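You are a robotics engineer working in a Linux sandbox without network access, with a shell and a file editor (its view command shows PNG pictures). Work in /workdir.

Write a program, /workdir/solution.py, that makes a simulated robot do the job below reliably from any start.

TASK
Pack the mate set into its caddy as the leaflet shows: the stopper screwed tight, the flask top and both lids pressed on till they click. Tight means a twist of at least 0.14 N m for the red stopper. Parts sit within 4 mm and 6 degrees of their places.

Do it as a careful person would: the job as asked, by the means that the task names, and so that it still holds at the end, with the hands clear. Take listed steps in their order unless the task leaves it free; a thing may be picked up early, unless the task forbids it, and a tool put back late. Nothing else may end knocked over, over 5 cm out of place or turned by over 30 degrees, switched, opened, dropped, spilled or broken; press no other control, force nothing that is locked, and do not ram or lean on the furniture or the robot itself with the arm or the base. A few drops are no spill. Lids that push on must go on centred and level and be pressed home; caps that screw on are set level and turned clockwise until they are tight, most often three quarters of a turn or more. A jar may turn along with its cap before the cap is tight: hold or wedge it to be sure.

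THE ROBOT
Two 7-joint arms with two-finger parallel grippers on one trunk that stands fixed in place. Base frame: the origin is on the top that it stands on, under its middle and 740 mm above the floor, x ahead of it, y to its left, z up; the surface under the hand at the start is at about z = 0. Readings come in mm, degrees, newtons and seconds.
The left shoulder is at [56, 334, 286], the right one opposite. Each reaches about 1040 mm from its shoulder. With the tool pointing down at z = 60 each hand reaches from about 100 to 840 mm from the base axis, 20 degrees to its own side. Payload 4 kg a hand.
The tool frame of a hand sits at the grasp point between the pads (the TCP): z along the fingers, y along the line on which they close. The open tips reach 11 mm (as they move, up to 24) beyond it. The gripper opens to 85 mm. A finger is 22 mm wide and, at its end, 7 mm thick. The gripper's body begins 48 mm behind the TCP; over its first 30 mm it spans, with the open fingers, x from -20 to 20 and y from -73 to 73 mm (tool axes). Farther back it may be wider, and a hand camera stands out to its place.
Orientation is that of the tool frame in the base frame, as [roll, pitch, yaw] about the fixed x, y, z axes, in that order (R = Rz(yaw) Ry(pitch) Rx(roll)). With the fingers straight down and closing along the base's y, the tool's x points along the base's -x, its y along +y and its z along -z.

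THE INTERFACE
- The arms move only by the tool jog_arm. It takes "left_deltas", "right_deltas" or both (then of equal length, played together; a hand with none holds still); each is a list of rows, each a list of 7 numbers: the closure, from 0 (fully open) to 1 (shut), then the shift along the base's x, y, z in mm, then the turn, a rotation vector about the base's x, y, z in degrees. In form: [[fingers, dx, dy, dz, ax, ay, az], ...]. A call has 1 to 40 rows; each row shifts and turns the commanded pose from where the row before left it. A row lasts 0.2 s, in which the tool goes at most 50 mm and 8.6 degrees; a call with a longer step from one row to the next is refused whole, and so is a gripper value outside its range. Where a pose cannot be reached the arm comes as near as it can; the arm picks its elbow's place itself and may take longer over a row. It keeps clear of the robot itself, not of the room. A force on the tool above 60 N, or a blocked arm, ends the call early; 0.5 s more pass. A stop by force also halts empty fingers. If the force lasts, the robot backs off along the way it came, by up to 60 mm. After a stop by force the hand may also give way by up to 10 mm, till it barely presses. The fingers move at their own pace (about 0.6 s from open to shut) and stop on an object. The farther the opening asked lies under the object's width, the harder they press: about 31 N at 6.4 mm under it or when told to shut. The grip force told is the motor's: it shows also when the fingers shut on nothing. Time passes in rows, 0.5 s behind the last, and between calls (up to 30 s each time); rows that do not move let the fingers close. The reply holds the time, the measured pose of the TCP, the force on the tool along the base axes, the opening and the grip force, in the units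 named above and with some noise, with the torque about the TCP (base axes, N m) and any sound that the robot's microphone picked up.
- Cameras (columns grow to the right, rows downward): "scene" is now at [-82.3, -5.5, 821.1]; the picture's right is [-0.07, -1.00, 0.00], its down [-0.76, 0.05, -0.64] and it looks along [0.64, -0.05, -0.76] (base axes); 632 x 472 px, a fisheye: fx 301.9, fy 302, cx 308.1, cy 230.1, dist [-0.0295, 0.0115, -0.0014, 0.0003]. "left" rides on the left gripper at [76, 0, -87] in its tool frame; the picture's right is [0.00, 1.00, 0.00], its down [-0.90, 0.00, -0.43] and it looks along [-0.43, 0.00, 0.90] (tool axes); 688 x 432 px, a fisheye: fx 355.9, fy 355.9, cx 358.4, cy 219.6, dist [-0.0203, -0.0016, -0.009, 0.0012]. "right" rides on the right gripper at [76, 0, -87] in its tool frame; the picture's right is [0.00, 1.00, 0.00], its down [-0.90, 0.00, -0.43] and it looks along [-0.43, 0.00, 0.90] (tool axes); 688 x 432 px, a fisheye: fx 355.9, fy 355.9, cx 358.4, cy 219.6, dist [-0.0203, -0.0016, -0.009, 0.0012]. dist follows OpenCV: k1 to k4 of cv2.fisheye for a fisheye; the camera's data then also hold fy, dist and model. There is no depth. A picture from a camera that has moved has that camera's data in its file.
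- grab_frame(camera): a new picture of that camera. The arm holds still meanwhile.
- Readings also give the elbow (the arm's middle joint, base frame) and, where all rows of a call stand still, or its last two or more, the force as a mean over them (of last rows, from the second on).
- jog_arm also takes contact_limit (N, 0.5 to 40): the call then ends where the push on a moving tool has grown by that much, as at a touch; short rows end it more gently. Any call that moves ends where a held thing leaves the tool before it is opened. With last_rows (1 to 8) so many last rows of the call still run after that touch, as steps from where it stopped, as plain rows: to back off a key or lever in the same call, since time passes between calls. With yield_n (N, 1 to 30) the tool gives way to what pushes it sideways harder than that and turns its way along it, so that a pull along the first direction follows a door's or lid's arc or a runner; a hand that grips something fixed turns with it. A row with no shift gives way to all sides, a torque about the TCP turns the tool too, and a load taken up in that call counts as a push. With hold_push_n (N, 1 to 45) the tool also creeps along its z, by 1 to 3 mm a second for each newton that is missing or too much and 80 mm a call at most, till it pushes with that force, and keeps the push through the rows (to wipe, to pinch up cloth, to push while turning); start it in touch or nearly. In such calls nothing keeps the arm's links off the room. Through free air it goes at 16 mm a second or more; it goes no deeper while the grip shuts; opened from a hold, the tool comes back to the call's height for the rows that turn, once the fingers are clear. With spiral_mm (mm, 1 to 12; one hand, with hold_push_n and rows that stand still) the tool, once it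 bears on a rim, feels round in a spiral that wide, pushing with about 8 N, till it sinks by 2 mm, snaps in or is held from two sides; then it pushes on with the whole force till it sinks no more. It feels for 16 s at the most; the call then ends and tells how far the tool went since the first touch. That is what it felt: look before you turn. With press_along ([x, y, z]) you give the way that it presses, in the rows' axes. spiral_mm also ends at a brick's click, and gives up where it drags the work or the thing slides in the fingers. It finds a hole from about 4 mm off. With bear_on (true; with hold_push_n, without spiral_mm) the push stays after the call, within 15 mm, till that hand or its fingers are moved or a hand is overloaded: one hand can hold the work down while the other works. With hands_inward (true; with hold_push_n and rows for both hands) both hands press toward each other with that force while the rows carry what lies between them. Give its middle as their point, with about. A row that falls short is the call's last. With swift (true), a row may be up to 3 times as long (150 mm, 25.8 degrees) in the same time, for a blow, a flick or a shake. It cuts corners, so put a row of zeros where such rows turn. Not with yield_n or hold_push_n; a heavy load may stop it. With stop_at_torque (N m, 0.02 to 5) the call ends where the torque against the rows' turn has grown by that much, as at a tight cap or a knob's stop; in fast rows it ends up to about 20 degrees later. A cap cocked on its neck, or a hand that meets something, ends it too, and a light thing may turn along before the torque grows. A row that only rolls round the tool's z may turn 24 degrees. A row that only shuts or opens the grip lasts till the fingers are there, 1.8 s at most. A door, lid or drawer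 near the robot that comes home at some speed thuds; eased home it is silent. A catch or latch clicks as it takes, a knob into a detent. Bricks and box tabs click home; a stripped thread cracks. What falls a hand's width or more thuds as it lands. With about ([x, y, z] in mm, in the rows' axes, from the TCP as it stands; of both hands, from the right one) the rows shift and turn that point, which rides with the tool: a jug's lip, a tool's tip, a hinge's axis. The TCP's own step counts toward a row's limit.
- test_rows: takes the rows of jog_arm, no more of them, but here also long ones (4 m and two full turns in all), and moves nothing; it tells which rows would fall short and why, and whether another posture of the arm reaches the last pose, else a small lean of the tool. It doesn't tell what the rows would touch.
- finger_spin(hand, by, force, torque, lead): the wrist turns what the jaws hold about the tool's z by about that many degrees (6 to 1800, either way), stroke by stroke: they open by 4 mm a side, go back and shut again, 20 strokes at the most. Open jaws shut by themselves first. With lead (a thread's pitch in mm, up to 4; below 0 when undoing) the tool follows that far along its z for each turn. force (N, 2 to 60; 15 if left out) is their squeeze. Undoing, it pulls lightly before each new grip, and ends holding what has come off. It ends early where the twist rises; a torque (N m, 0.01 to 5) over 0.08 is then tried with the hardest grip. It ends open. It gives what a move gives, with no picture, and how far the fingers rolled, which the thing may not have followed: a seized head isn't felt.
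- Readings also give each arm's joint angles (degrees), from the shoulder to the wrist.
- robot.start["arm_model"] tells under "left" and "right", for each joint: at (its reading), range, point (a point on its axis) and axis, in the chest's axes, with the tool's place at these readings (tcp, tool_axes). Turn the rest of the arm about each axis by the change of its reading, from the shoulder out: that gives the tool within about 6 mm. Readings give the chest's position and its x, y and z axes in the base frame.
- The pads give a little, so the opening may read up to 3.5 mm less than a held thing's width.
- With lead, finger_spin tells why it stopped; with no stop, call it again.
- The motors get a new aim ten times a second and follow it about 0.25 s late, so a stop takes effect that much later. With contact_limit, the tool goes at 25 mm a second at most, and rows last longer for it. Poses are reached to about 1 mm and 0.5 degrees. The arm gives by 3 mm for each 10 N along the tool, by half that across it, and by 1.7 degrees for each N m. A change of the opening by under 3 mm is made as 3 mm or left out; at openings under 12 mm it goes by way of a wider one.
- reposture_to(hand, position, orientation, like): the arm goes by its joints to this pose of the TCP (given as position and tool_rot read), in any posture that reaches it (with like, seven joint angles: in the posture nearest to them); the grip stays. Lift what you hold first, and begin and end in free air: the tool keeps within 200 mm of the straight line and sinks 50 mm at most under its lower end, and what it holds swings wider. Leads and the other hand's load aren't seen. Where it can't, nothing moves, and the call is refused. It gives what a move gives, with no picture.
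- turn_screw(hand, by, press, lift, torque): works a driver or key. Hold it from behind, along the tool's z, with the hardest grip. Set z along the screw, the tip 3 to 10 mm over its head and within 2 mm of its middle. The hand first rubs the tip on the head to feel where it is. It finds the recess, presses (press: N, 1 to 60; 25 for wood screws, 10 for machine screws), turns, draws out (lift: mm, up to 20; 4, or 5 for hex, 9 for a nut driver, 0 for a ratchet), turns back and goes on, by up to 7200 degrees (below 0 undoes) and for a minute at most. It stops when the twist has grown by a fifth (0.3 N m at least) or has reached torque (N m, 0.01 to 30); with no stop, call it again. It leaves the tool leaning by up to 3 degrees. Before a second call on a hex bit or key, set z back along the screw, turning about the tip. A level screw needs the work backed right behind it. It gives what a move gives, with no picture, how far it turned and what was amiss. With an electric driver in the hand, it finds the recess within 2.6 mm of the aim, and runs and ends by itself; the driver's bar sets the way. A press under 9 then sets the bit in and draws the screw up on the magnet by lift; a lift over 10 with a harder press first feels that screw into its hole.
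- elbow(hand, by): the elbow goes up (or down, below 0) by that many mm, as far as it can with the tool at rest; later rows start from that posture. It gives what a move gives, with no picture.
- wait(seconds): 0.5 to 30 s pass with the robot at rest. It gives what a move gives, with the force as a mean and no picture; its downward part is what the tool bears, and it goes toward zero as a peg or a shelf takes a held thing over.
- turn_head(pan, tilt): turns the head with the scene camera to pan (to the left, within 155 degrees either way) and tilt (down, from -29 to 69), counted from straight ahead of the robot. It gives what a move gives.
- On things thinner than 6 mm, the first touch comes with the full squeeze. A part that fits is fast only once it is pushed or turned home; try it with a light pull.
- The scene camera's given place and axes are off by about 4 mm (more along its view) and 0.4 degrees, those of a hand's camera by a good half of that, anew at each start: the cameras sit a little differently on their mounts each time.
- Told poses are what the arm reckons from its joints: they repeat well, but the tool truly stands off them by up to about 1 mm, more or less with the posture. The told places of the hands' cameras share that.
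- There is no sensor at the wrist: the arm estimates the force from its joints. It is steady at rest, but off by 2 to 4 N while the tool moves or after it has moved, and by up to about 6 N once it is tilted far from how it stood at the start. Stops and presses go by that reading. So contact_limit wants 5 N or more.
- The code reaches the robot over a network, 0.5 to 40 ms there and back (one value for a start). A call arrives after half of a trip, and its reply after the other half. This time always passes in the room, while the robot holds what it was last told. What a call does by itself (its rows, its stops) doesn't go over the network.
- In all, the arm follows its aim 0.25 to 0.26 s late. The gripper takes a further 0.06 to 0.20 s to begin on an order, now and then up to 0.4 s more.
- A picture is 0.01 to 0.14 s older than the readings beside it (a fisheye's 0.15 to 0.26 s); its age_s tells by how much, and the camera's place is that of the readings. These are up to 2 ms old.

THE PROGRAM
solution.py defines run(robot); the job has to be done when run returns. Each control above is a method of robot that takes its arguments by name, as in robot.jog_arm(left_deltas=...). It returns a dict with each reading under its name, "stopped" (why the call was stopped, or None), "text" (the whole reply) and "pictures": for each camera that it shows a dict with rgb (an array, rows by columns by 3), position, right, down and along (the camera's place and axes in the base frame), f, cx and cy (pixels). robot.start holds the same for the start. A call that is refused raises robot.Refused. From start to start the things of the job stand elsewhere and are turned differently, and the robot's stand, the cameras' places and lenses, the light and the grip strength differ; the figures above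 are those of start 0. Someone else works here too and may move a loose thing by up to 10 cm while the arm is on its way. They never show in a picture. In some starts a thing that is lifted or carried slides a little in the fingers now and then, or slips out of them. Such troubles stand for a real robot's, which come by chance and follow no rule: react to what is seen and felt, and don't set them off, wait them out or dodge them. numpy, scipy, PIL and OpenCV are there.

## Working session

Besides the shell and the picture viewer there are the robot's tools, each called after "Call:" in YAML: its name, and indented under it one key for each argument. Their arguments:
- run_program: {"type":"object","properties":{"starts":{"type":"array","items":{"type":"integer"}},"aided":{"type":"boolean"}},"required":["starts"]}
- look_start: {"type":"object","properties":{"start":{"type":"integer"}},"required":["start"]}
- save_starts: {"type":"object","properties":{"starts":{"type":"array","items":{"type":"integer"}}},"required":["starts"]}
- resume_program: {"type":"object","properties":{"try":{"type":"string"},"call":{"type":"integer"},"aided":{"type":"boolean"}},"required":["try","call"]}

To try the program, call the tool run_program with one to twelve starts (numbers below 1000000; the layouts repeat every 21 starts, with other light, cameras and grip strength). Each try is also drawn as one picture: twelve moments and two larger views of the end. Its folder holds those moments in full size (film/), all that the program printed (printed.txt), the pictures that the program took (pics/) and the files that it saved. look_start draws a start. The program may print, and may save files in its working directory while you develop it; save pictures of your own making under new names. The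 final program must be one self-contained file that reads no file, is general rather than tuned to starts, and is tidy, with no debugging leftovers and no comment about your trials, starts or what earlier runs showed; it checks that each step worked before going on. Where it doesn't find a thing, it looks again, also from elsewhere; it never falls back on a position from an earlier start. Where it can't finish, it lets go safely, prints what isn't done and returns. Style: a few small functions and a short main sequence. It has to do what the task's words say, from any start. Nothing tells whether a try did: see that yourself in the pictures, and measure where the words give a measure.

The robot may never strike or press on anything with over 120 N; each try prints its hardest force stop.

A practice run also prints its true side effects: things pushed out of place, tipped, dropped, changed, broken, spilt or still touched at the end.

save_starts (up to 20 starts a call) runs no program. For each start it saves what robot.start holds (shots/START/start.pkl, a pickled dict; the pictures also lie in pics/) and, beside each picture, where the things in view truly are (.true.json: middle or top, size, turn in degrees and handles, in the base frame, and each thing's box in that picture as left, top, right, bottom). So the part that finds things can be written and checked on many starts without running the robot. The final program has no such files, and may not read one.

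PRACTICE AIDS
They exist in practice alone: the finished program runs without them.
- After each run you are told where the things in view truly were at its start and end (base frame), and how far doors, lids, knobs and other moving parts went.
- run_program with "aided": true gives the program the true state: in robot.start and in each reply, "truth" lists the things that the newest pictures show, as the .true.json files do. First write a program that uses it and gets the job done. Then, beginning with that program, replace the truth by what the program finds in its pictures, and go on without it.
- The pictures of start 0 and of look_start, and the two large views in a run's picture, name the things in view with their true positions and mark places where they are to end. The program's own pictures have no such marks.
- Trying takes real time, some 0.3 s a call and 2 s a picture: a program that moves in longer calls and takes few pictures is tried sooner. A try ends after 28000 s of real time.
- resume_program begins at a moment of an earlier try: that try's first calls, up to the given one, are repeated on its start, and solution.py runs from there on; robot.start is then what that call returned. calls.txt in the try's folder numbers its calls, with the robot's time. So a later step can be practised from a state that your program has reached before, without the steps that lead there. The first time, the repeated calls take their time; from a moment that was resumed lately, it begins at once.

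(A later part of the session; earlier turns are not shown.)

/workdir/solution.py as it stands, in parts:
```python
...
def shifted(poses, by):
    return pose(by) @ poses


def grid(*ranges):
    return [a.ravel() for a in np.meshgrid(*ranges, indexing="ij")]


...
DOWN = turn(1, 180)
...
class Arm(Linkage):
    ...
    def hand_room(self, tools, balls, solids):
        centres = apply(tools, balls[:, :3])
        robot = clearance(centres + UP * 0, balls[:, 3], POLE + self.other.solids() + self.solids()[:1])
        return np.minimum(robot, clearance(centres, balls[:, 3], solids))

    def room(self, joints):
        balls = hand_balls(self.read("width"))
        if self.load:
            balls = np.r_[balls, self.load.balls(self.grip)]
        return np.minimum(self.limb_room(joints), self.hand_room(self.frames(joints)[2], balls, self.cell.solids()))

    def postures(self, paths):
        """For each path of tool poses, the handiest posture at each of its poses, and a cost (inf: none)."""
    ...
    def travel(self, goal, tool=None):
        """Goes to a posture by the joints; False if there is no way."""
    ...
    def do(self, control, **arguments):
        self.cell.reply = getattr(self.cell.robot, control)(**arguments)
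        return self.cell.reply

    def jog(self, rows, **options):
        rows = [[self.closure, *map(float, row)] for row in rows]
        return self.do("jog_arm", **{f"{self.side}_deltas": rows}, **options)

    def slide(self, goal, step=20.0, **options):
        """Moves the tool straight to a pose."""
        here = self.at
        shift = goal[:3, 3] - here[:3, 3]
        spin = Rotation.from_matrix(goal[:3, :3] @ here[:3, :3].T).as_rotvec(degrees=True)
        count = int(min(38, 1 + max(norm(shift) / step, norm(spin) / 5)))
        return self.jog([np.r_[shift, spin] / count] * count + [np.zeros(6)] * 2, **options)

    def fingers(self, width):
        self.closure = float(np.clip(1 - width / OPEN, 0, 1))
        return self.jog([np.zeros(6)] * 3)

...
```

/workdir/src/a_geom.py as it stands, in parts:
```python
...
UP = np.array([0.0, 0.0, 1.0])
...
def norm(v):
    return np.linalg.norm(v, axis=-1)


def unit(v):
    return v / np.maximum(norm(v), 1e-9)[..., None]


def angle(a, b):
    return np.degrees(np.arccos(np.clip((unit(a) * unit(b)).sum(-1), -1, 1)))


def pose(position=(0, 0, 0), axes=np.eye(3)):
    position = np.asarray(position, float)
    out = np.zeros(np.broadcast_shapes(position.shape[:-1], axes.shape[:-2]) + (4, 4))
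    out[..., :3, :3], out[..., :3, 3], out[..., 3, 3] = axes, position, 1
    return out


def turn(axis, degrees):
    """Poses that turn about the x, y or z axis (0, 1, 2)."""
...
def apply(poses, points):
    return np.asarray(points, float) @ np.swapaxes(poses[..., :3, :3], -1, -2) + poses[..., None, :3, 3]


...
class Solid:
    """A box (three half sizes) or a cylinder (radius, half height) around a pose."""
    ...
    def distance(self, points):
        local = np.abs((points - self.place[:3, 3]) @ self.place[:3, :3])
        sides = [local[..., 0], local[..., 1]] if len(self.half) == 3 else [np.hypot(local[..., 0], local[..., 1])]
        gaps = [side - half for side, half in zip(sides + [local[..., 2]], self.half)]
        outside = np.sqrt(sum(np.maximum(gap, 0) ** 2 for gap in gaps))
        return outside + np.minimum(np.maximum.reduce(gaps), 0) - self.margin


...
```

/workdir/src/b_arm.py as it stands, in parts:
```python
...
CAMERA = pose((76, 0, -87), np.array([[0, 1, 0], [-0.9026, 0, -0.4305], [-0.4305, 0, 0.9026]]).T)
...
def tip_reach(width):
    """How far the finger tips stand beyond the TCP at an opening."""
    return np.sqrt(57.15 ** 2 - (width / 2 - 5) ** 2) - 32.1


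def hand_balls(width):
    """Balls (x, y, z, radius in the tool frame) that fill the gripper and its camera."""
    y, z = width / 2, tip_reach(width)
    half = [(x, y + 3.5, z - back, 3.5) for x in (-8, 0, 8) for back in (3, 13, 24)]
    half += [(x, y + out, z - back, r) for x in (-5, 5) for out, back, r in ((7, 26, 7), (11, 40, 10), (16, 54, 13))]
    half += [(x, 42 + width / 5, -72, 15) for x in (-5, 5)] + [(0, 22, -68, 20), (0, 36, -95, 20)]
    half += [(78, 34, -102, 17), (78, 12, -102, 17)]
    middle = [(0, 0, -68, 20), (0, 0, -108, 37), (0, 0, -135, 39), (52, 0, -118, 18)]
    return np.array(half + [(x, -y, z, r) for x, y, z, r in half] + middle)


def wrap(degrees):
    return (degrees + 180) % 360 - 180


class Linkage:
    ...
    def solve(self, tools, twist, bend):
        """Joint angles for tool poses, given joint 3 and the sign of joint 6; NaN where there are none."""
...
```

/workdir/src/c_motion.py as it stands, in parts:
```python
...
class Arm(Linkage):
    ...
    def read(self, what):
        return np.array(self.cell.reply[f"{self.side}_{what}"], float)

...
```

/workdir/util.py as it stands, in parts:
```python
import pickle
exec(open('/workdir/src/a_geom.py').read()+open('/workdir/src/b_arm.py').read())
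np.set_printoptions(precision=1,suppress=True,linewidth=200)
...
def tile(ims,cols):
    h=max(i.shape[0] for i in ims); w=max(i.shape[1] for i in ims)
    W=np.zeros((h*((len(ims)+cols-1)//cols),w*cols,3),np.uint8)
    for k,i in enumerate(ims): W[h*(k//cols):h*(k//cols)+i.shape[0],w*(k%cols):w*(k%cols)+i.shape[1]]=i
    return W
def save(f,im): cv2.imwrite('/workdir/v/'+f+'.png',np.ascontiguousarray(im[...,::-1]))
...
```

View /workdir/v/a.png

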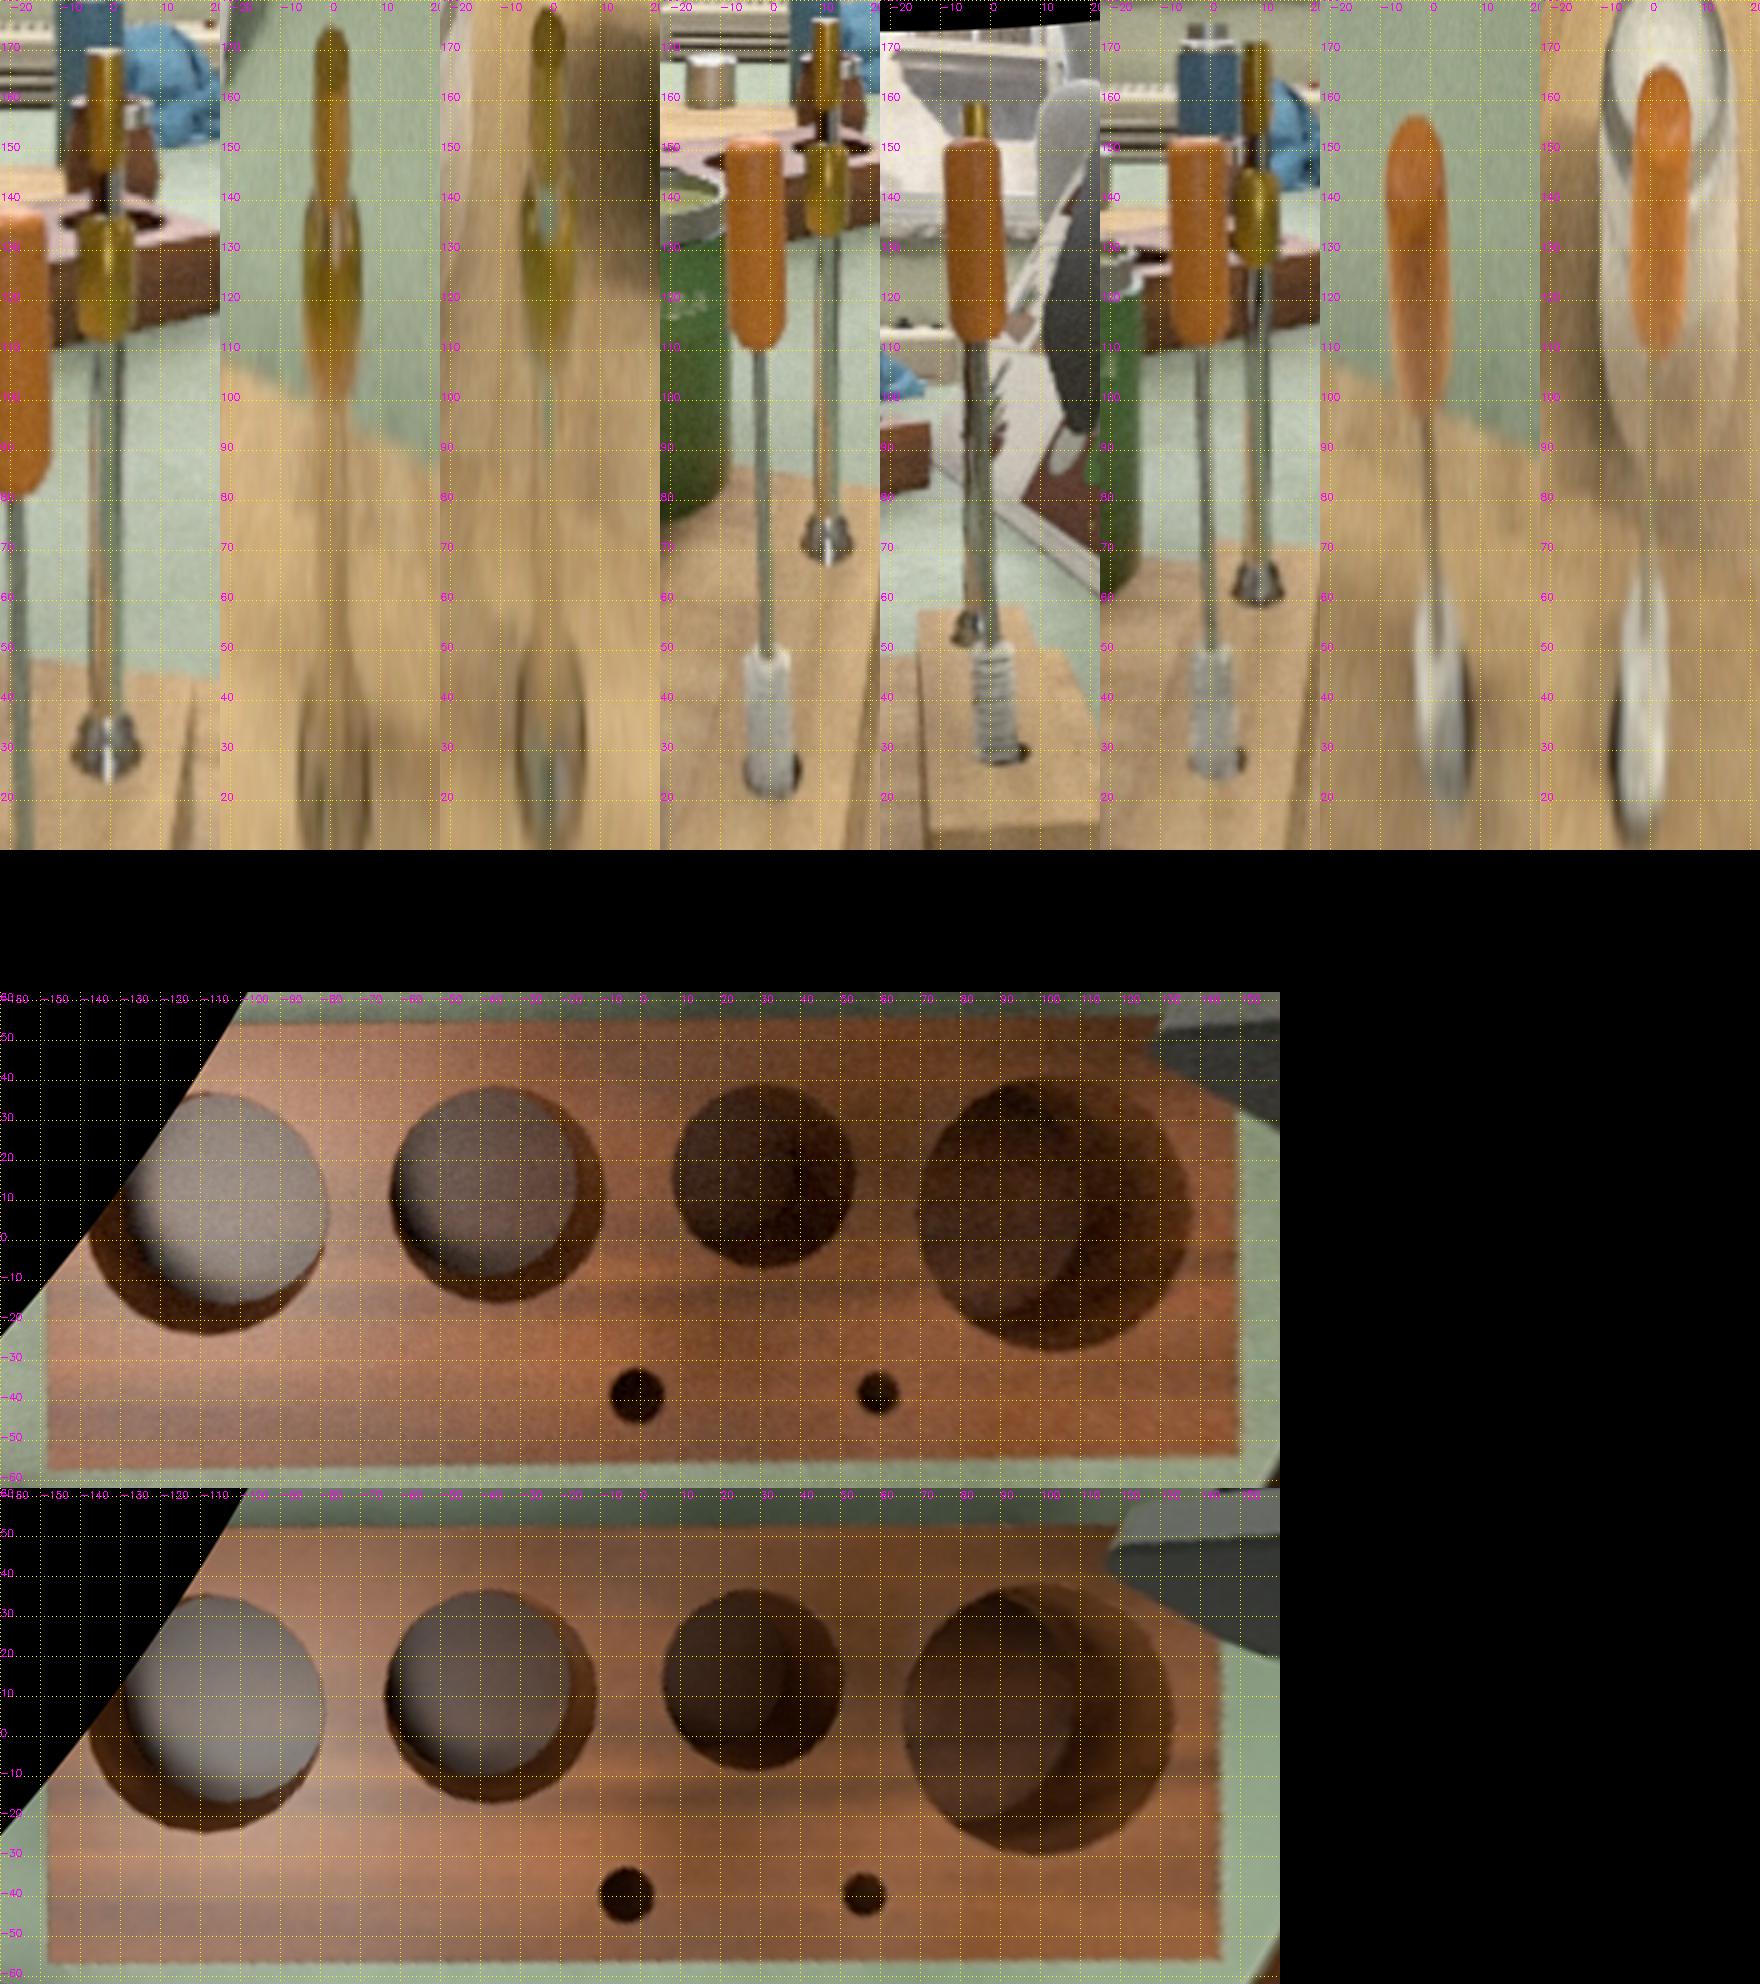

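```bash
cd /workdir
cat > src/d_parts.py <<'E'


# ---------------------------------------------------------------- the things

def circle(radius, spacing=2.5):
    """Points on a circle round the z axis, and their tangents."""
    a = np.linspace(0, 2 * np.pi, max(8, int(2 * np.pi * radius / spacing)), endpoint=False)
    return radius * np.c_[np.cos(a), np.sin(a), 0 * a], np.c_[-np.sin(a), np.cos(a), 0 * a]


def polygon(corners, spacing=2.5):
    """Points along a closed polygon, and their tangents."""
    corners = np.array(corners, float)
    sides = [np.linspace(a, b, int(norm(b - a) / spacing))[1:-1] for a, b in zip(corners, np.roll(corners, -1, 0))]
    return np.vstack(sides), np.vstack([np.gradient(side, axis=0) for side in sides]) / spacing


class Part:
    """A round part: its outline as (radius, height) from the foot up, and the circles that show on it."""

    def __init__(self, name, profile, rings):
        self.name, self.profile = name, np.array(profile, float)
        self.radius, self.height = self.profile.max(0)
        self.rings = rings
        self.place = None

    def radius_at(self, z):
        return np.interp(z, self.profile[:, 1], self.profile[:, 0], left=0, right=0)

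    @property
    def middle(self):
        return apply(self.place, [UP * self.height / 2])[0]

    def solids(self):
        return [Solid(self.place @ pose(UP * self.height / 2), (self.radius, self.height / 2))]

    def balls(self, place):
        heights = np.linspace(2, self.height - 2, 2 + int(self.height / 16))
        rims = [circle(max(r - 2, 0.1), 12)[0] + UP * z for z, r in zip(heights, self.radius_at(heights))]
        return np.c_[apply(place, np.vstack(rims)), np.full(sum(map(len, rims)), 2.0)]

    def outline(self, eye):
        """The edge points that an eye sees, with their tangents; all in the part's own frame."""
        pieces = [(circle(r)[0] + UP * z, circle(r)[1]) for r, z in self.rings]
        for (r0, z0), (r1, z1) in zip(self.profile, self.profile[1:]):
            if z1 - z0 > 4:
                z = np.arange(z0 + 1.2, z1 - 1, 2.0)
                r, slope = self.radius_at(z), (r1 - r0) / (z1 - z0)
                cosine = (r + slope * (eye[2] - z)) / max(norm(eye[:2]), 1e-6)
                z, r, cosine = (v[np.abs(cosine) < 1] for v in (z, r, cosine))
                for side in (-1, 1):
                    a = np.arctan2(eye[1], eye[0]) + side * np.arccos(cosine)
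                    out = np.c_[np.cos(a), np.sin(a), 0 * a]
                    pieces.append((out * r[:, None] + UP * z[:, None], unit(out * slope + UP)))
        points, tangents = (np.vstack(column) for column in zip(*pieces))
        rays = points[:, None] + unit(eye - points)[:, None] * (1.5 * 1.3 ** np.arange(18))[:, None]
        hidden = (norm(rays[..., :2]) < self.radius_at(rays[..., 2]) - 0.3).any(1)
        return points[~hidden], tangents[~hidden]


def make_parts():
    return [
        Part("flask", [(29, 0), (29, 140), (25, 140.1), (25, 147), (19, 149), (19, 165)],
             [(29, 0), (29, 140), (25, 140.1), (19, 165), (14.5, 165)]),
        Part("stopper", [(14, 0), (14, 12), (17.8, 12.1), (17.8, 29)], [(14, 0), (17.8, 12.1), (17.5, 29)]),
        Part("flask top", [(29, 0), (29, 50), (26, 53)], [(29, 0), (29, 50), (26, 53)]),
        Part("green tin", [(26, 0), (26, 88), (23.5, 88.1), (23.5, 100)], [(26, 0), (26, 88), (23.5, 100)]),
        Part("white tin", [(22, 0), (22, 73), (19.5, 73.1), (19.5, 85)], [(22, 0), (22, 73), (19.5, 85)]),
        Part("green lid", [(27, 0), (27, 14), (7, 14.1), (8, 21), (8, 28)], [(27, 0), (27, 14), (7, 14.1), (7.5, 28)]),
        Part("white lid", [(23, 0), (23, 14), (7, 14.1), (8, 21), (8, 28)], [(23, 0), (23, 14), (7, 14.1), (7.5, 28)]),
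        Part("gourd", [(20, 0), (28, 8), (32, 17), (33.5, 28), (32, 44), (26.5, 62), (26.5, 78)],
             [(20, 0), (26.5, 62), (26.5, 78), (22, 78)]),
        Part("straw", [(6, 0), (6, 32), (3.5, 35), (3.5, 114), (5.7, 116), (5.7, 133), (3.5, 135), (3.5, 168)],
             [(3.5, 168), (5.7, 116), (5.7, 133)]),
        Part("brush", [(4.5, 0), (4.5, 50), (1.5, 50.1), (1.5, 110), (6, 114), (6, 150)], [(4.5, 50), (6, 114), (5.5, 150)]),
    ]


class Caddy:
    HALF = np.array([148.0, 55.0, 23.0])
    POCKETS = {"flask": (-108, 7, 30), "green tin": (-36, 11, 27), "white tin": (30, 15, 23),
               "gourd": (103, 6, 34.3), "straw": (-1.5, -39, 6.8), "brush": (59, -39, 5.3)}
    name, height = "caddy", 46.0

    def __init__(self):
        self.place = None

    def solids(self):
        return [Solid(self.place @ pose(UP * self.HALF[2]), self.HALF)]

    def outline(self, eye):
        pieces = [polygon(self.HALF * [(-1, -1, 0), (1, -1, 0), (1, 1, 0), (-1, 1, 0)], 4)]
        pieces += [(circle(r)[0] + (x, y, 0), circle(r)[1]) for x, y, r in self.POCKETS.values()]
        points, tangents = (np.vstack(column) for column in zip(*pieces))
        return points + UP * self.height, tangents
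E
cat > src/e_vision.py <<'E'


# ---------------------------------------------------------------- measuring by edges

class View:
    """A fisheye picture, the pose it was taken from and the balls (camera frame) that block its sight."""

    def __init__(self, picture, place, blockers=np.zeros((0, 4))):
        self.place, self.blockers = place, blockers
        self.rgb = picture["rgb"]
        self.focal, self.centre = np.array([picture["f"], picture["fy"]]), np.array([picture["cx"], picture["cy"]])
        self.bend = np.r_[picture["dist"][::-1], 1]
        lab = cv2.cvtColor(self.rgb.astype(np.float32) / 255, cv2.COLOR_RGB2Lab)
        self.lab = cv2.GaussianBlur(lab, (0, 0), 0.7)
        self.grain = max(0.35, np.percentile(norm(np.diff(self.lab[::3, 100:-100], axis=1)), 35))

    def local(self, points):
        return (points - self.place[:3, 3]) @ self.place[:3, :3]

    def pixels(self, local):
        off = np.maximum(np.hypot(local[..., 0], local[..., 1]), 1e-6)
        theta = np.arctan2(off, local[..., 2])
        return self.centre + self.focal * local[..., :2] * (theta * np.polyval(self.bend, theta ** 2) / off)[..., None]

    def project(self, points):
        return self.pixels(self.local(points))

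    def sees(self, points, solids=()):
        local = self.local(points)
        pixels, size = self.pixels(local), np.array(self.rgb.shape[1::-1])
        seen = (pixels > 4).all(-1) & (pixels < size - 5).all(-1) & (local[..., 2] > 0.56 * norm(local))
        along = np.minimum(unit(local) @ self.blockers[:, :3].T, norm(local)[..., None])
        seen &= (norm(self.blockers[:, :3]) ** 2 - along ** 2 > (self.blockers[:, 3] + 2.5) ** 2).all(-1)
        rays = points[..., None, :] + unit(self.place[:3, 3] - points)[..., None, :] * np.arange(2.0, 300, 9)[:, None]
        for solid in solids:
            seen &= solid.distance(rays).min(-1) > 1.5
        return seen

    def sample(self, image, pixels):
        flat = pixels.reshape(len(pixels), -1, 2).astype(np.float32)
        found = cv2.remap(image, flat, None, cv2.INTER_LINEAR, borderMode=cv2.BORDER_REPLICATE)
        return found.reshape(pixels.shape[:-1] + image.shape[2:])

    def edges_across(self, pixels, normals, reach):
        """The offsets along each normal at which there is an edge, and how sure each is (0 to 1)."""
        steps = np.arange(-reach - 1, reach + 1.1, 0.5)
        lines = pixels[:, None, None] + normals[:, None, None] * steps[:, None, None]
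        lines = lines + (normals[:, ::-1] * (1, -1))[:, None, None] * np.array([-1.3, 0, 1.3])[:, None]
        colours = self.sample(self.lab, lines).mean(2)
        slope = norm(colours[:, 2:] - colours[:, :-2]) / self.grain
        before, at, after = slope[:, :-2], slope[:, 1:-1], slope[:, 2:]
        peak = (at >= before) & (at > after)
        offsets = steps[2:-2] + 0.25 * np.where(peak, (before - after) / np.minimum(before - 2 * at + after, -1e-6), 0)
        strong = np.maximum(at - 1.2, 0)
        return offsets, peak * strong / (strong + 2.5)


def nudge(amounts):
    """The pose for a small shift (mm) and turn (degrees)."""
    return pose(amounts[..., :3], Rotation.from_rotvec(amounts[..., 3:], degrees=True).as_matrix())


def fit(thing, place, views, give, solids=(), frame=None, mount_give=0.0, blurs=(6, 4, 2.5, 1.5, 1.0, 0.7)):
    """Moves a thing's outline onto the edges in the views.

    give: how far it may shift and turn along the axes of frame (else the base's, at its middle);
    mount_give: the same for the camera. Gives the pose, the camera's correction and the share of the outline met.
    """
    frame = pose(apply(place, [UP * thing.height / 2])[0]) if frame is None else frame
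    scale, inner = np.r_[give, np.zeros(6) + mount_give], np.linalg.inv(frame) @ place
    state, probes = np.zeros(12), np.r_[np.zeros((1, 12)), np.eye(12) * 0.01]
    for blur in blurs:
        for _ in range(2):
            amounts = (state + probes) * scale
            places, mounts = frame @ nudge(amounts[:, :6]) @ inner, nudge(amounts[:, 6:])
            rows, misses, weights, met = [np.eye(12)], [-state], [np.ones(12)], []
            for view in views:
                to_camera = np.linalg.inv(view.place @ mounts) @ places
                points, tangents = thing.outline(np.linalg.inv(to_camera[0])[:3, 3])
                seen = view.sees(apply(places[0], points), solids)
                if seen.sum() < 8:
                    continue
                pixels = view.pixels(apply(to_camera, points[seen]))
                along = view.pixels(apply(to_camera[0], (points + tangents)[seen])) - pixels[0]
                normals, length = unit(along[:, ::-1] * (1, -1)), np.minimum(norm(along), 1.0)
                offsets, sure = view.edges_across(pixels[0], normals, int(2.5 * blur + 1))
                pull = sure * np.exp(-0.5 * (offsets / blur) ** 2)
                pick = np.arange(len(pull)), pull.argmax(1)
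                rows.append(((pixels[1:] - pixels[0]) * normals).sum(-1).T / 0.01)
                misses.append(offsets[pick])
                weights.append(pull[pick] * length / (2 * blur) ** 2)
                met.append((np.sum(np.minimum(2 * pull[pick], 1) * length), length.sum()))
            rows, misses, weights = np.vstack(rows), np.concatenate(misses), np.concatenate(weights)
            state += np.linalg.solve(rows.T * weights @ rows, rows.T @ (weights * misses))
    hits, total = np.sum(met + [(0, 10)], 0)
    return frame @ nudge(state[:6] * scale[:6]) @ inner, nudge(state[6:] * scale[6:]), hits / total
E
python3 - <<'E'
s=open('/workdir/src/b_arm.py').read()
a=s.index("    y, z = width / 2, tip_reach(width)"); b=s.index("def wrap")
s=s[:a]+'''    y, z = width / 2, tip_reach(width)
    knuckle = np.array([55 + 8 * min(1, width / 40), -63 - width * 0.28])
    half = [(x, y + 3.5, z - back, 3.5) for x in (-8, 0, 8) for back in (3, 10, 18, 26, 34)]
    half += [(x, y + 8, z - back, 5) for x in (-3, 3) for back in (11, 20, 30)]
    half += [(x, y + out, z - back, 8) for x in (-7, 7) for out, back in ((8, 44), (23, 50))]
    half += [(x, *(knuckle * t + (1 - t) * np.array([y + 24, z - 50])), 9) for x in (-6, 6) for t in (0.35, 0.7, 1)]
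    half += [(x, 8 + y / 2, -60, 11) for x in (-9, 9)] + [(0, 24, -82, 21), (0, 45, -82, 14)]
    half += [(-44, 9, -94, 15), (-44, 9, -112, 15), (80, 8, -100, 19), (62, 30, -152, 20)]
    middle = [(x, 0, -60, 12) for x in (-8, 8)] + [(0, 0, -118, 38), (0, 0, -145, 42), (50, 0, -113, 12), (62, 0, -152, 20)]
    return np.array(half + [(x, -y, z, r) for x, y, z, r in half] + middle)


'''+s[b:]
open('/workdir/src/b_arm.py','w').write(s)
E
cat >> util.py <<'E'
exec(open('/workdir/src/d_parts.py').read()+open('/workdir/src/e_vision.py').read())
NAMES={'flask':'blue flask','stopper':'red stopper','flask top':'flask top','green tin':'green yerba tin','white tin':'white sugar tin','green lid':'green tin lid','white lid':'white tin lid','gourd':'small gourd','straw':'metal straw','brush':'straw brush','caddy':'mate caddy'}
def mkview(s,mount=np.eye(4)):
    p=s['pic']; side=s['cam']; R=Rotation.from_matrix(np.c_[p['right'],p['down'],p['along']]).as_matrix()
    tool=pose(s['reply'][side+'_position'],R@CAMERA[:3,:3].T)
    b=hand_balls(s['reply'][side+'_width']); b=b[b[:,0]<30]; M=CAMERA@mount
    return View(p,tool@M,np.c_[apply(np.linalg.inv(M),b[:,:3]),b[:,3]])
def draw(view,thing,place,solids=(),sc=3,pad=12,size=None):
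    eye=(np.linalg.inv(place)@view.place)[:3,3]; P=apply(place,thing.outline(eye)[0]); seen=view.sees(P,solids); uv=view.project(P)
    lo=np.clip(uv.min(0)-pad,0,[660,400]).astype(int); hi=np.maximum(np.minimum(uv.max(0)+pad,view.rgb.shape[1::-1]),lo+20).astype(int)
    if size: sc=size/max(hi-lo)
    im=cv2.resize(view.rgb[lo[1]:hi[1],lo[0]:hi[0]],None,fx=sc,fy=sc,interpolation=cv2.INTER_CUBIC)
    for (u,v),ok in zip((uv-lo+.5)*sc-.5,seen): cv2.circle(im,(int(round(u)),int(round(v))),1,(255,0,255) if ok else (0,0,255),-1)
    return im
E
cat > t_geo.py <<'E'
exec(open('util.py').read())
import time
np.set_printoptions(precision=2)
S=pickle.load(open('data/geo4.pkl','rb'))
C=Caddy(); t=S[0]['truth']['mate caddy']; P0=pose([*t['centre'][:2],0])@turn(2,t['yaw'])
M={}
for side in ('left','right'):
    V=[mkview(s) for s in S if s['cam']==side and s['tag']=='mate caddy']
    t0=time.time(); P,M[side],sc=fit(C,P0,V,(5,5,.7,.1,.1,3),mount_give=np.array([2,2,2,.3,.3,.3])); print(side,P[:3,3],np.degrees(np.arctan2(P[1,0],P[0,0])),M[side][:3,3],Rotation.from_matrix(M[side][:3,:3]).as_rotvec(degrees=True),sc,time.time()-t0,[v.grain for v in V])
ims=[]
for p in make_parts():
    ss=[s for s in S if s['tag']==NAMES[p.name]]; t=ss[0]['truth'][NAMES[p.name]]
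    V=[mkview(s,M[s['cam']]) for s in ss]
    P,_,sc=fit(p,pose(np.array(t['centre'])-UP*p.height/2),V,(5,5,5,10,10,10)); p.place=P
    print(p.name,p.middle-t['centre'],angle(P[:3,2],UP).round(1),t['tilt'],sc.round(2))
    ims+=[draw(v,p,P,size=310) for v in V]
save('a',tile(ims,6))
E
python3 t_geo.py
```

```text
left [435.46 -15.24  -1.07] 30.06838510788623 [ 0.06 -1.74  1.56] [-0.18 -0.07  0.25] 0.8999963908830304 0.2383098602294922 [np.float32(0.6040451), np.float32(0.5817722), np.float32(0.600772)]
right [434.81 -15.19  -0.43] 30.025135038929367 [ 1.06  1.58 -1.15] [0.17 0.28 0.05] 0.9036842881813804 0.22879767417907715 [0.35, 0.35, 0.35]
flask [-0.84 -0.12  0.17] 0.1 0 0.8
stopper [-0.51 -0.04 -0.27] 2.6 0 0.68
flask top [-0.23  0.05  0.02] 0.4 0 0.84
green tin [-0.01 -0.19 -0.84] 0.0 0 0.72
white tin [-0.64  0.06  0.3 ] 0.2 0 0.64
green lid [-0.17  0.26 -0.57] 10.3 11 0.65
white lid [ 0.42  0.2  -1.  ] 16.1 17 0.8
gourd [0.59 0.09 0.41] 2.5 0 0.7
straw [ 0.41  0.12 -1.21] 0.3 0 0.71
brush [ 0.59 -0.21 -0.63] 2.8 3 0.77
```

View /workdir/v/a.png

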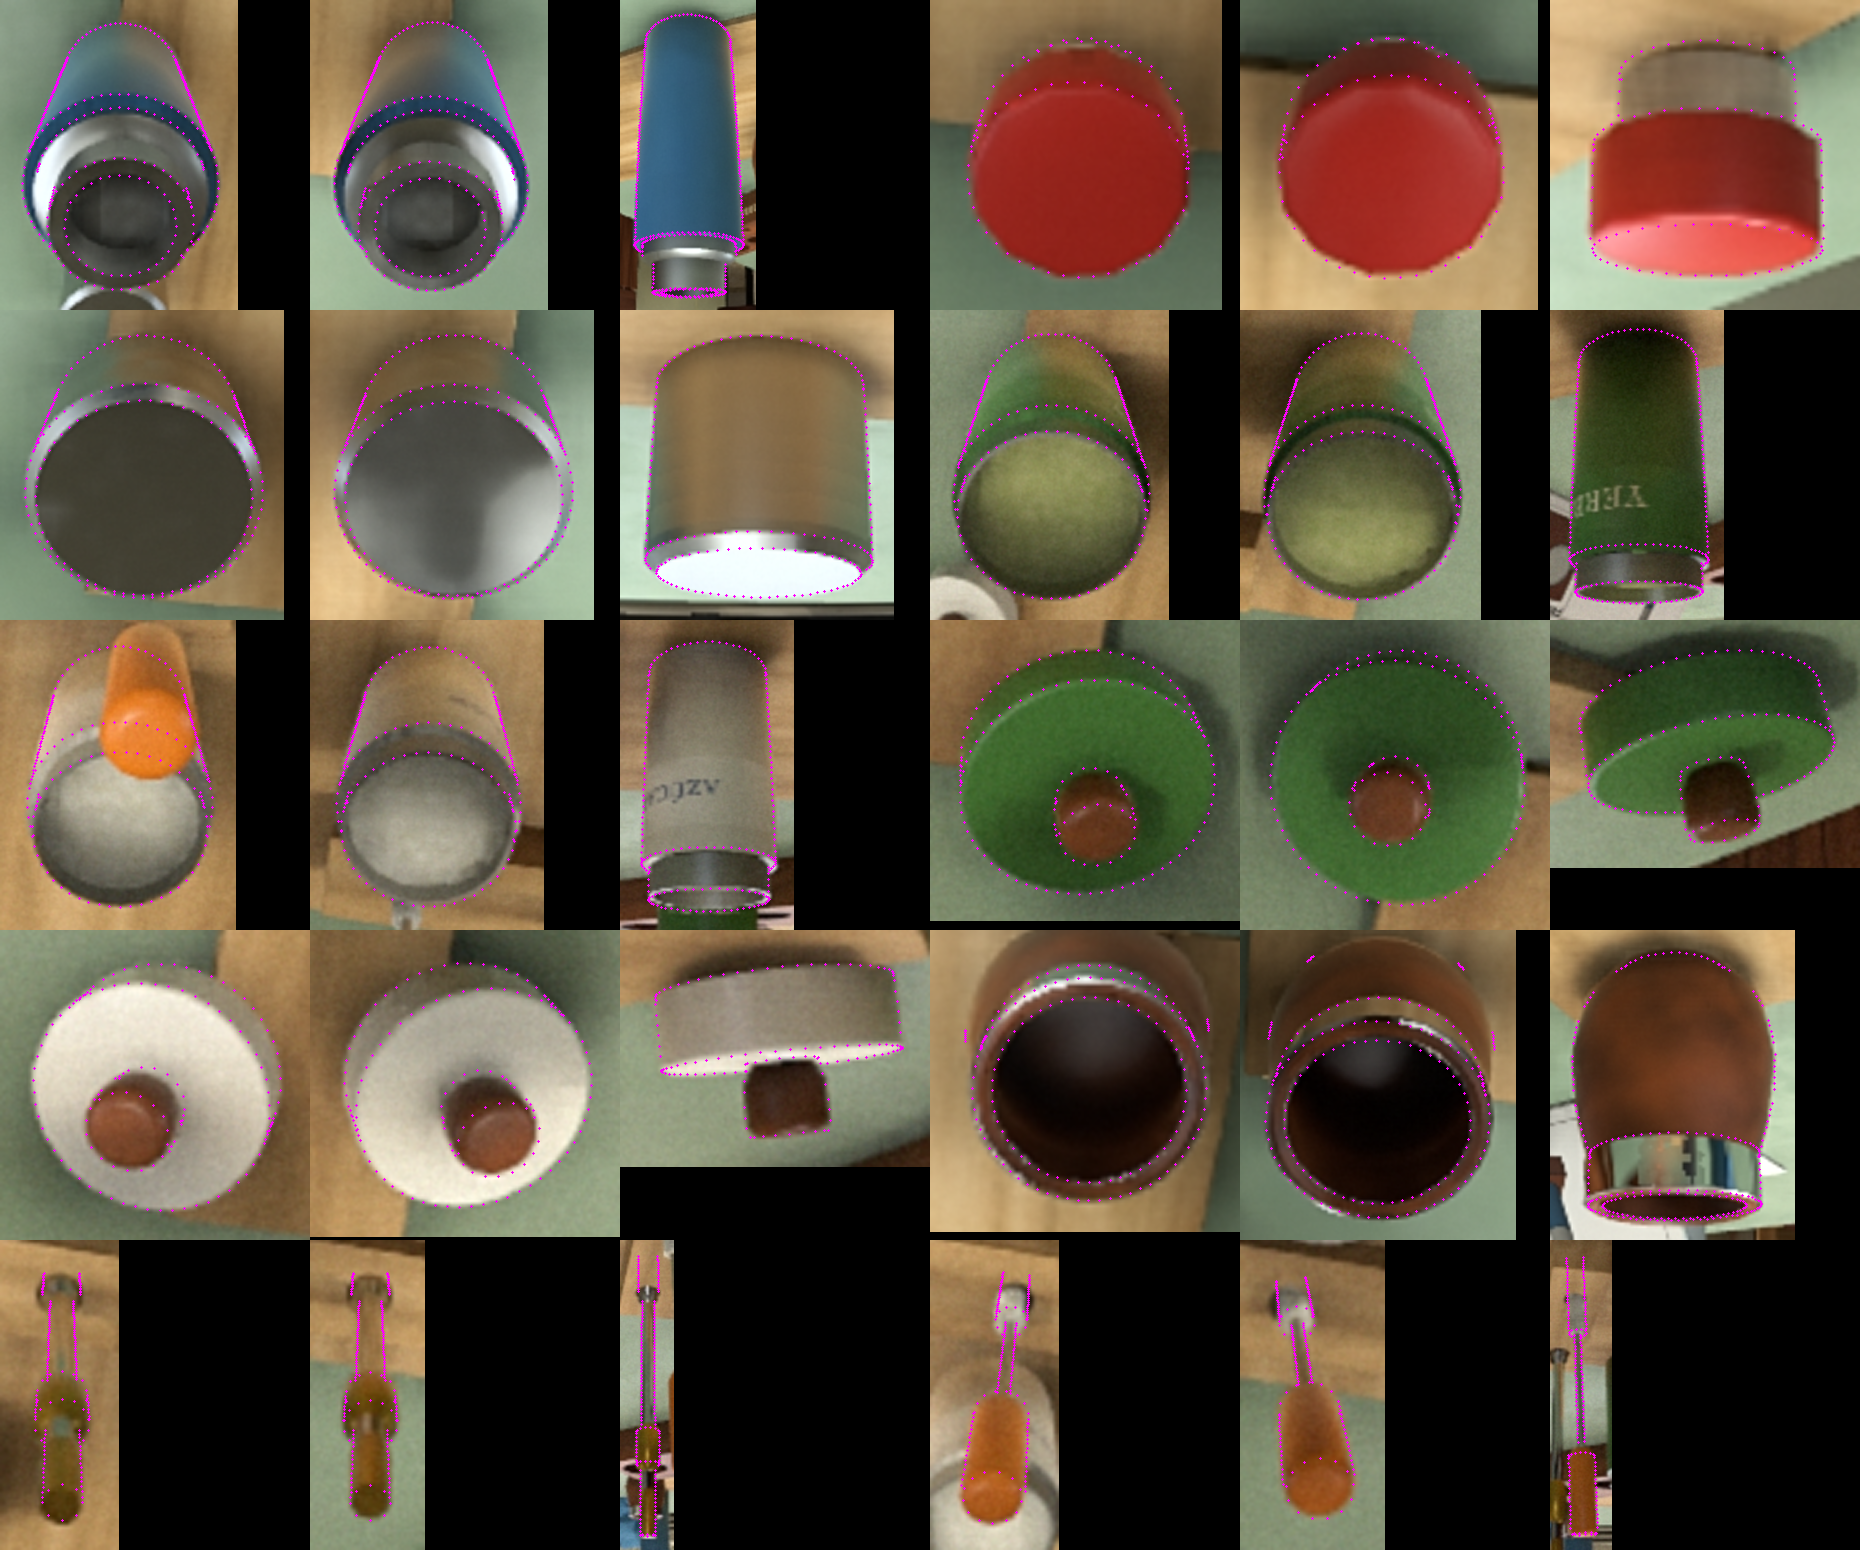

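```bash
cd /workdir; cat > t_pock.py <<'E'
exec(open('util.py').read())
np.set_printoptions(precision=2)
S=pickle.load(open('data/geo4.pkl','rb'))
C=Caddy(); t=S[0]['truth']['mate caddy']; P0=pose([*t['centre'][:2],0])@turn(2,t['yaw'])
for rep in range(4):
  res={k:[] for k in C.POCKETS}
  for side in ('left','right'):
    ss=[s for s in S if s['cam']==side and s['tag']=='mate caddy']
    P,M,sc=fit(C,P0,[mkview(s) for s in ss],(5,5,.7,.1,.1,3),mount_give=np.array([2,2,2,.3,.3,.3]))
    V=[mkview(s,M) for s in ss]
    for k,(x,y,r) in C.POCKETS.items():
        A=[];b=[]
        for v in V[:2]:
            c,tg=circle(r,1); o=c/r; X=apply(P,c+(x,y,46)); ok=v.sees(X)
            if ok.sum()<10: continue
            u=v.project(X[ok]); d=v.project(apply(P,c+o+(x,y,46))[ok])-u; n=unit(d)
            off,su=v.edges_across(u,n,3); w=su*np.exp(-.5*(off/1.5)**2); i=w.argmax(1); e=off[np.arange(len(i)),i]/norm(d); g=w.max(1)>.25
            A.append(np.c_[o[ok][:,:2],np.ones(ok.sum())][g]); b.append(e[g])
        res[k].append(np.array([x,y,r])+np.linalg.lstsq(np.vstack(A),np.concatenate(b),rcond=None)[0])
    print(side,sc,P[:3,3])
  C.POCKETS={k:tuple(np.mean(v,0)) for k,v in res.items()}
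for k,v in res.items(): print(k,v)
E
python3 t_pock.py
```

```text
left 0.8999963908830304 [435.46 -15.24  -1.07]
right 0.9036842881813804 [434.81 -15.19  -0.43]
left 0.960400877837043 [435.59 -15.4   -1.11]
right 0.9711883645861984 [434.92 -15.3   -0.46]
left 0.9798867806906959 [435.67 -15.48  -1.16]
right 0.985124375848724 [435.   -15.38  -0.46]
left 0.9845428058982667 [435.72 -15.52  -1.19]
right 0.9880926027356015 [435.06 -15.41  -0.47]
flask [array([-107.8 ,    7.98,   29.85]), array([-107.89,    7.9 ,   29.89])]
green tin [array([-35.81,  11.96,  26.86]), array([-35.78,  11.95,  26.87])]
white tin [array([30.26, 15.99, 22.77]), array([30.26, 15.97, 22.8 ])]
gourd [array([102.43,   5.9 ,  34.18]), array([102.34,   5.93,  34.19])]
straw [array([ -1.78, -38.25,   6.73]), array([ -1.8 , -38.19,   6.85])]
brush [array([ 58.27, -38.25,   5.17]), array([ 58.25, -38.15,   5.31])]
```

```bash
cd /workdir; python3 - <<'E'
s=open('src/d_parts.py').read()
s=s.replace('''{"flask": (-108, 7, 30), "green tin": (-36, 11, 27), "white tin": (30, 15, 23),
               "gourd": (103, 6, 34.3), "straw": (-1.5, -39, 6.8), "brush": (59, -39, 5.3)}''','''{"flask": (-108, 8, 29.9), "green tin": (-36, 12, 26.9), "white tin": (30, 16, 22.8),
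               "gourd": (102, 6, 34.2), "straw": (-2, -38, 6.8), "brush": (58, -38, 5.3)}''')
s=s.replace('''    def solids(self):
        return [Solid(self.place @ pose(UP * self.height / 2), (self.radius, self.height / 2))]
''','''    def solids(self, place=None):
        place = self.place if place is None else place
        radii, heights = self.profile.T
        wide = radii > 0.86 * self.radius
        spans = [(self.radius, heights[wide].min(), heights[wide].max()), (radii[~wide].max(initial=0), 0, self.height)]
        return [Solid(place @ pose(UP * (low + high) / 2), (r, (high - low) / 2)) for r, low, high in spans if r]
''')
open('src/d_parts.py','w').write(s)
E
cat > dev1.py <<'E'

import pickle
np.set_printoptions(precision=2,suppress=True,linewidth=200)
NAMES={'flask':'blue flask','stopper':'red stopper','flask top':'flask top','green tin':'green yerba tin','white tin':'white sugar tin','green lid':'green tin lid','white lid':'white tin lid','gourd':'small gourd','straw':'metal straw','brush':'straw brush','caddy':'mate caddy'}
class Cell:
    def __init__(s,robot):
        s.robot=robot; s.reply=robot.start; s.arms=[Arm(s,'left'),Arm(s,'right')]
        s.T={t['name']:t for t in pickle.loads(TRUTH)}; s.T.update({t['name']:t for t in robot.start.get('truth',[])}); s.shots=[]
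        s.parts={p.name:p for p in make_parts()}; s.caddy=Caddy()
        for p in s.parts.values(): p.place=pose(np.array(s.T[NAMES[p.name]]['centre'])-UP*p.height/2)
        t=s.T['mate caddy']; s.caddy.place=pose([*t['centre'][:2],0])@turn(2,t['yaw'])
        s.fixed=[Solid(pose([165,-20,133])@turn(2,88),(210,96,133))]
        for a in s.arms: a.mount=CAMERA@MOUNT[a.side]
    def solids(s,*wo): 
        wo=list(wo)+[a.load for a in s.arms]
        return s.fixed+[x for t in [s.caddy,*s.parts.values()] if t not in wo for x in t.solids()]
    def tall_solids(s): return s.fixed
    def view(s,arm,tag=''):
        arm.do('wait',seconds=.5)
        r=s.robot.grab_frame(camera=arm.side); p=r['pictures'][arm.side]
        s.T.update({t['name']:t for t in r.get('truth',[])})
        s.shots.append(dict(tag=tag,cam=arm.side,pic=p,truth=dict(s.T),reply={k:v for k,v in s.reply.items() if k not in('pictures','truth')}))
        R=Rotation.from_matrix(np.c_[p['right'],p['down'],p['along']]).as_matrix()
        tool=pose(arm.read('position'),R@CAMERA[:3,:3].T)
        b=hand_balls(arm.read('width')); b=b[b[:,0]<30]
        v=View(p,tool@arm.mount,np.c_[apply(np.linalg.inv(arm.mount),b[:,:3]),b[:,3]]); v.tool=tool
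        return v
    def goto(s,arm,tools,extra=0):
        q,c=arm.postures(tools[:,None]); c=c+extra
        ok=np.isfinite(c); c[ok]+=np.where(arm.room(q[ok,0])<8,np.inf,0)
        for i in np.argsort(c)[:4]:
            if np.isfinite(c[i]) and arm.travel(q[i,0],tools[i]): return True
        print('NO GOTO'); return False
    def park(s,arm):
        sg=np.sign(arm.shoulder[1])
        return s.goto(arm,pose([330,sg*520,440])@turn(2,np.arange(0,360,30))@DOWN)
    def measure(s,arm,p):
        V=[]
        for lean in (0,30):
            az,dd=grid(np.arange(0,360,30.),[0,30,60])
            tools=pose(p.middle)@turn(2,az)@turn(1,-lean)@DOWN@pose(np.c_[0*dd,0*dd,-60-p.height/2-dd])
            if s.goto(arm,tools,dd/30): V.append(s.view(arm,p.name))
        p.place,_,sc=fit(p,p.place,V,(5,5,5,10,10,10),s.solids(p))
        print('measured',p.name,p.middle,p.place[:3,2],sc,s.T[NAMES[p.name]]['centre'])
    def say(s,arm,tag=''):
        r=s.reply; sd=arm.side
        print(tag,'t',r['clock'],'p',r[sd+'_position'],'F',r[sd+'_wrist_force'],'Tq',r[sd+'_torque'],'w',r[sd+'_width'],'g',r[sd+'_grasp_force'],'stop',r['stopped'],
          {k:v for k,v in r.items() if not k.startswith(('left_','right_','chest','head')) and k not in('text','pictures','truth','clock','stopped')})
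    def pick(s,arm,p,h,depth,lift=50,yaw=None):
        w=2*p.radius_at(h); az=np.arange(0,360,15.)
        G=pose(UP*h)@turn(2,az)@DOWN@pose(-UP*(tip_reach(w)-depth)); tools=p.place@G
        paths=np.stack([tools@pose(-UP*70),tools,shifted(tools,UP*lift)],1)
        q,c=arm.postures(paths); room=arm.hand_room(paths,hand_balls(min(85,w+18)),s.solids(p)).min(1)
        c=c+np.maximum(0,12-room)/3+(0 if yaw is None else angle(tools[:,:3,0],np.array(yaw,float))/30); i=c.argmin(); print('pick',p.name,az[i],c[i],room[i])
        arm.fingers(min(85,w+18)); arm.travel(q[i,0],paths[i,0]); arm.slide(paths[i,1],12); s.say(arm,'at grasp'); print('err',arm.at[:3,3]-paths[i,1][:3,3])
        arm.fingers(0); s.say(arm,'closed')
        arm.load=p; arm.grip=np.linalg.inv(arm.at)@p.place; print(arm.grip[:3,3],arm.grip[:3,2])
        arm.slide(shifted(arm.at,UP*lift),12); s.say(arm,'lifted'); s.inhand(arm)
    def inhand(s,arm,v=None):
        v=v or s.view(arm,'held '+arm.load.name); p=arm.load
        P,_,sc=fit(p,v.tool@arm.grip,[v],(3,1,3,1,5,1),frame=v.tool); arm.grip=np.linalg.inv(v.tool)@P
        print('inhand',arm.grip[:3,3],arm.grip[:3,2],sc); s.shots[-1]['grip']=arm.grip; s.shots[-1]['part']=p.name
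    def hover(s,arm,host,seat,gap):
        # seat: pose of part's foot in host frame at the rim
        az=np.arange(0,360,15.); p=arm.load
        tools=host.place@seat@turn(2,az)@np.linalg.inv(arm.grip)
        paths=np.stack([shifted(tools,UP*gap),shifted(tools,-UP*(30 if host is s.caddy else 12))],1)
        q,c=arm.postures(paths); room=arm.hand_room(paths,hand_balls(arm.read('width')+14),s.solids(host)).min(1)
        c=c+np.maximum(0,15-room)/3; i=c.argmin(); print('hover',az[i],c[i],room[i])
        arm.travel(q[i,0],paths[i,0])
        for g in (gap,8):
            if g!=gap: arm.slide(shifted(goal,UP*g),12)
            v=s.view(arm,'hover '+p.name); s.inhand(arm,v)
            host.place,_,sc=fit(host,host.place,[v],(2,2,.5,.1,.1,1),s.solids(host)+p.solids(v.tool@arm.grip)); print('host',host.place[:3,3],sc)
            goal=host.place@seat@turn(2,az[i])@np.linalg.inv(arm.grip)
        arm.slide(shifted(goal,UP*3),12); print('err',arm.at[:3,3]-goal[:3,3],arm.joints)
        return goal
    def release(s,arm,up=60):
        p=arm.load; p.place=arm.at@arm.grip; print('foot',p.place[:3,3]); arm.load=None
        arm.fingers(arm.read('width')+16); s.say(arm,'open'); arm.slide(shifted(arm.at,UP*up))
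def lower(arm,d,lim=8,step=4):
    n=int(np.ceil(d/step)); arm.jog([[0,0,-d/n,0,0,0]]*n,contact_limit=lim); arm.cell.say(arm,'lower')
MOUNT={'left':nudge(np.array([.06,-1.74,1.56,-.18,-.07,.25])),'right':nudge(np.array([1.06,1.58,-1.15,.17,.28,.05]))}
E
python3 - <<'E'
import pickle
S=pickle.load(open('/workdir/data/geo4.pkl','rb'))
open('/workdir/dev1.py','a').write('TRUTH='+repr(pickle.dumps(list(S[-1]['truth'].values())))+'\n')
E
cat src/[a-e]_*.py dev1.py > solution.py; cat >> solution.py <<'E'
def run(robot):
  c=Cell(robot); L,R=c.arms; P=c.parts
  try:
    for a in c.arms: a.slide(shifted(a.at,[0,0,100]),40)
    c.park(L)
    c.measure(R,P['flask']); c.pick(R,P['flask'],125,18)
    c.hover(R,c.caddy,pose((-108,8,46)),50); lower(R,50); R.do('wait',seconds=.5); c.say(R); c.release(R)
    c.measure(R,P['flask'])
    c.measure(R,P['stopper']); c.pick(R,P['stopper'],21,8)
    c.hover(R,P['flask'],pose((0,0,165)),60); lower(R,20); R.do('wait',seconds=.5); c.say(R); print('foot',(R.at@R.grip)[:3,3])
    c.view(R,'x'); print(c.T['red stopper'],c.T['blue flask'])
    for k in range(3):
        R.do('finger_spin',hand='right',by=360,force=30,torque=0.25,lead=3); print(c.reply['text'][-900:]); c.say(R)
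        c.view(R,'x'); print(c.T['red stopper'],c.T['blue flask'])
  finally: pickle.dump(c.shots,open('shots.pkl','wb'))
E
```

```text
(no output)
```

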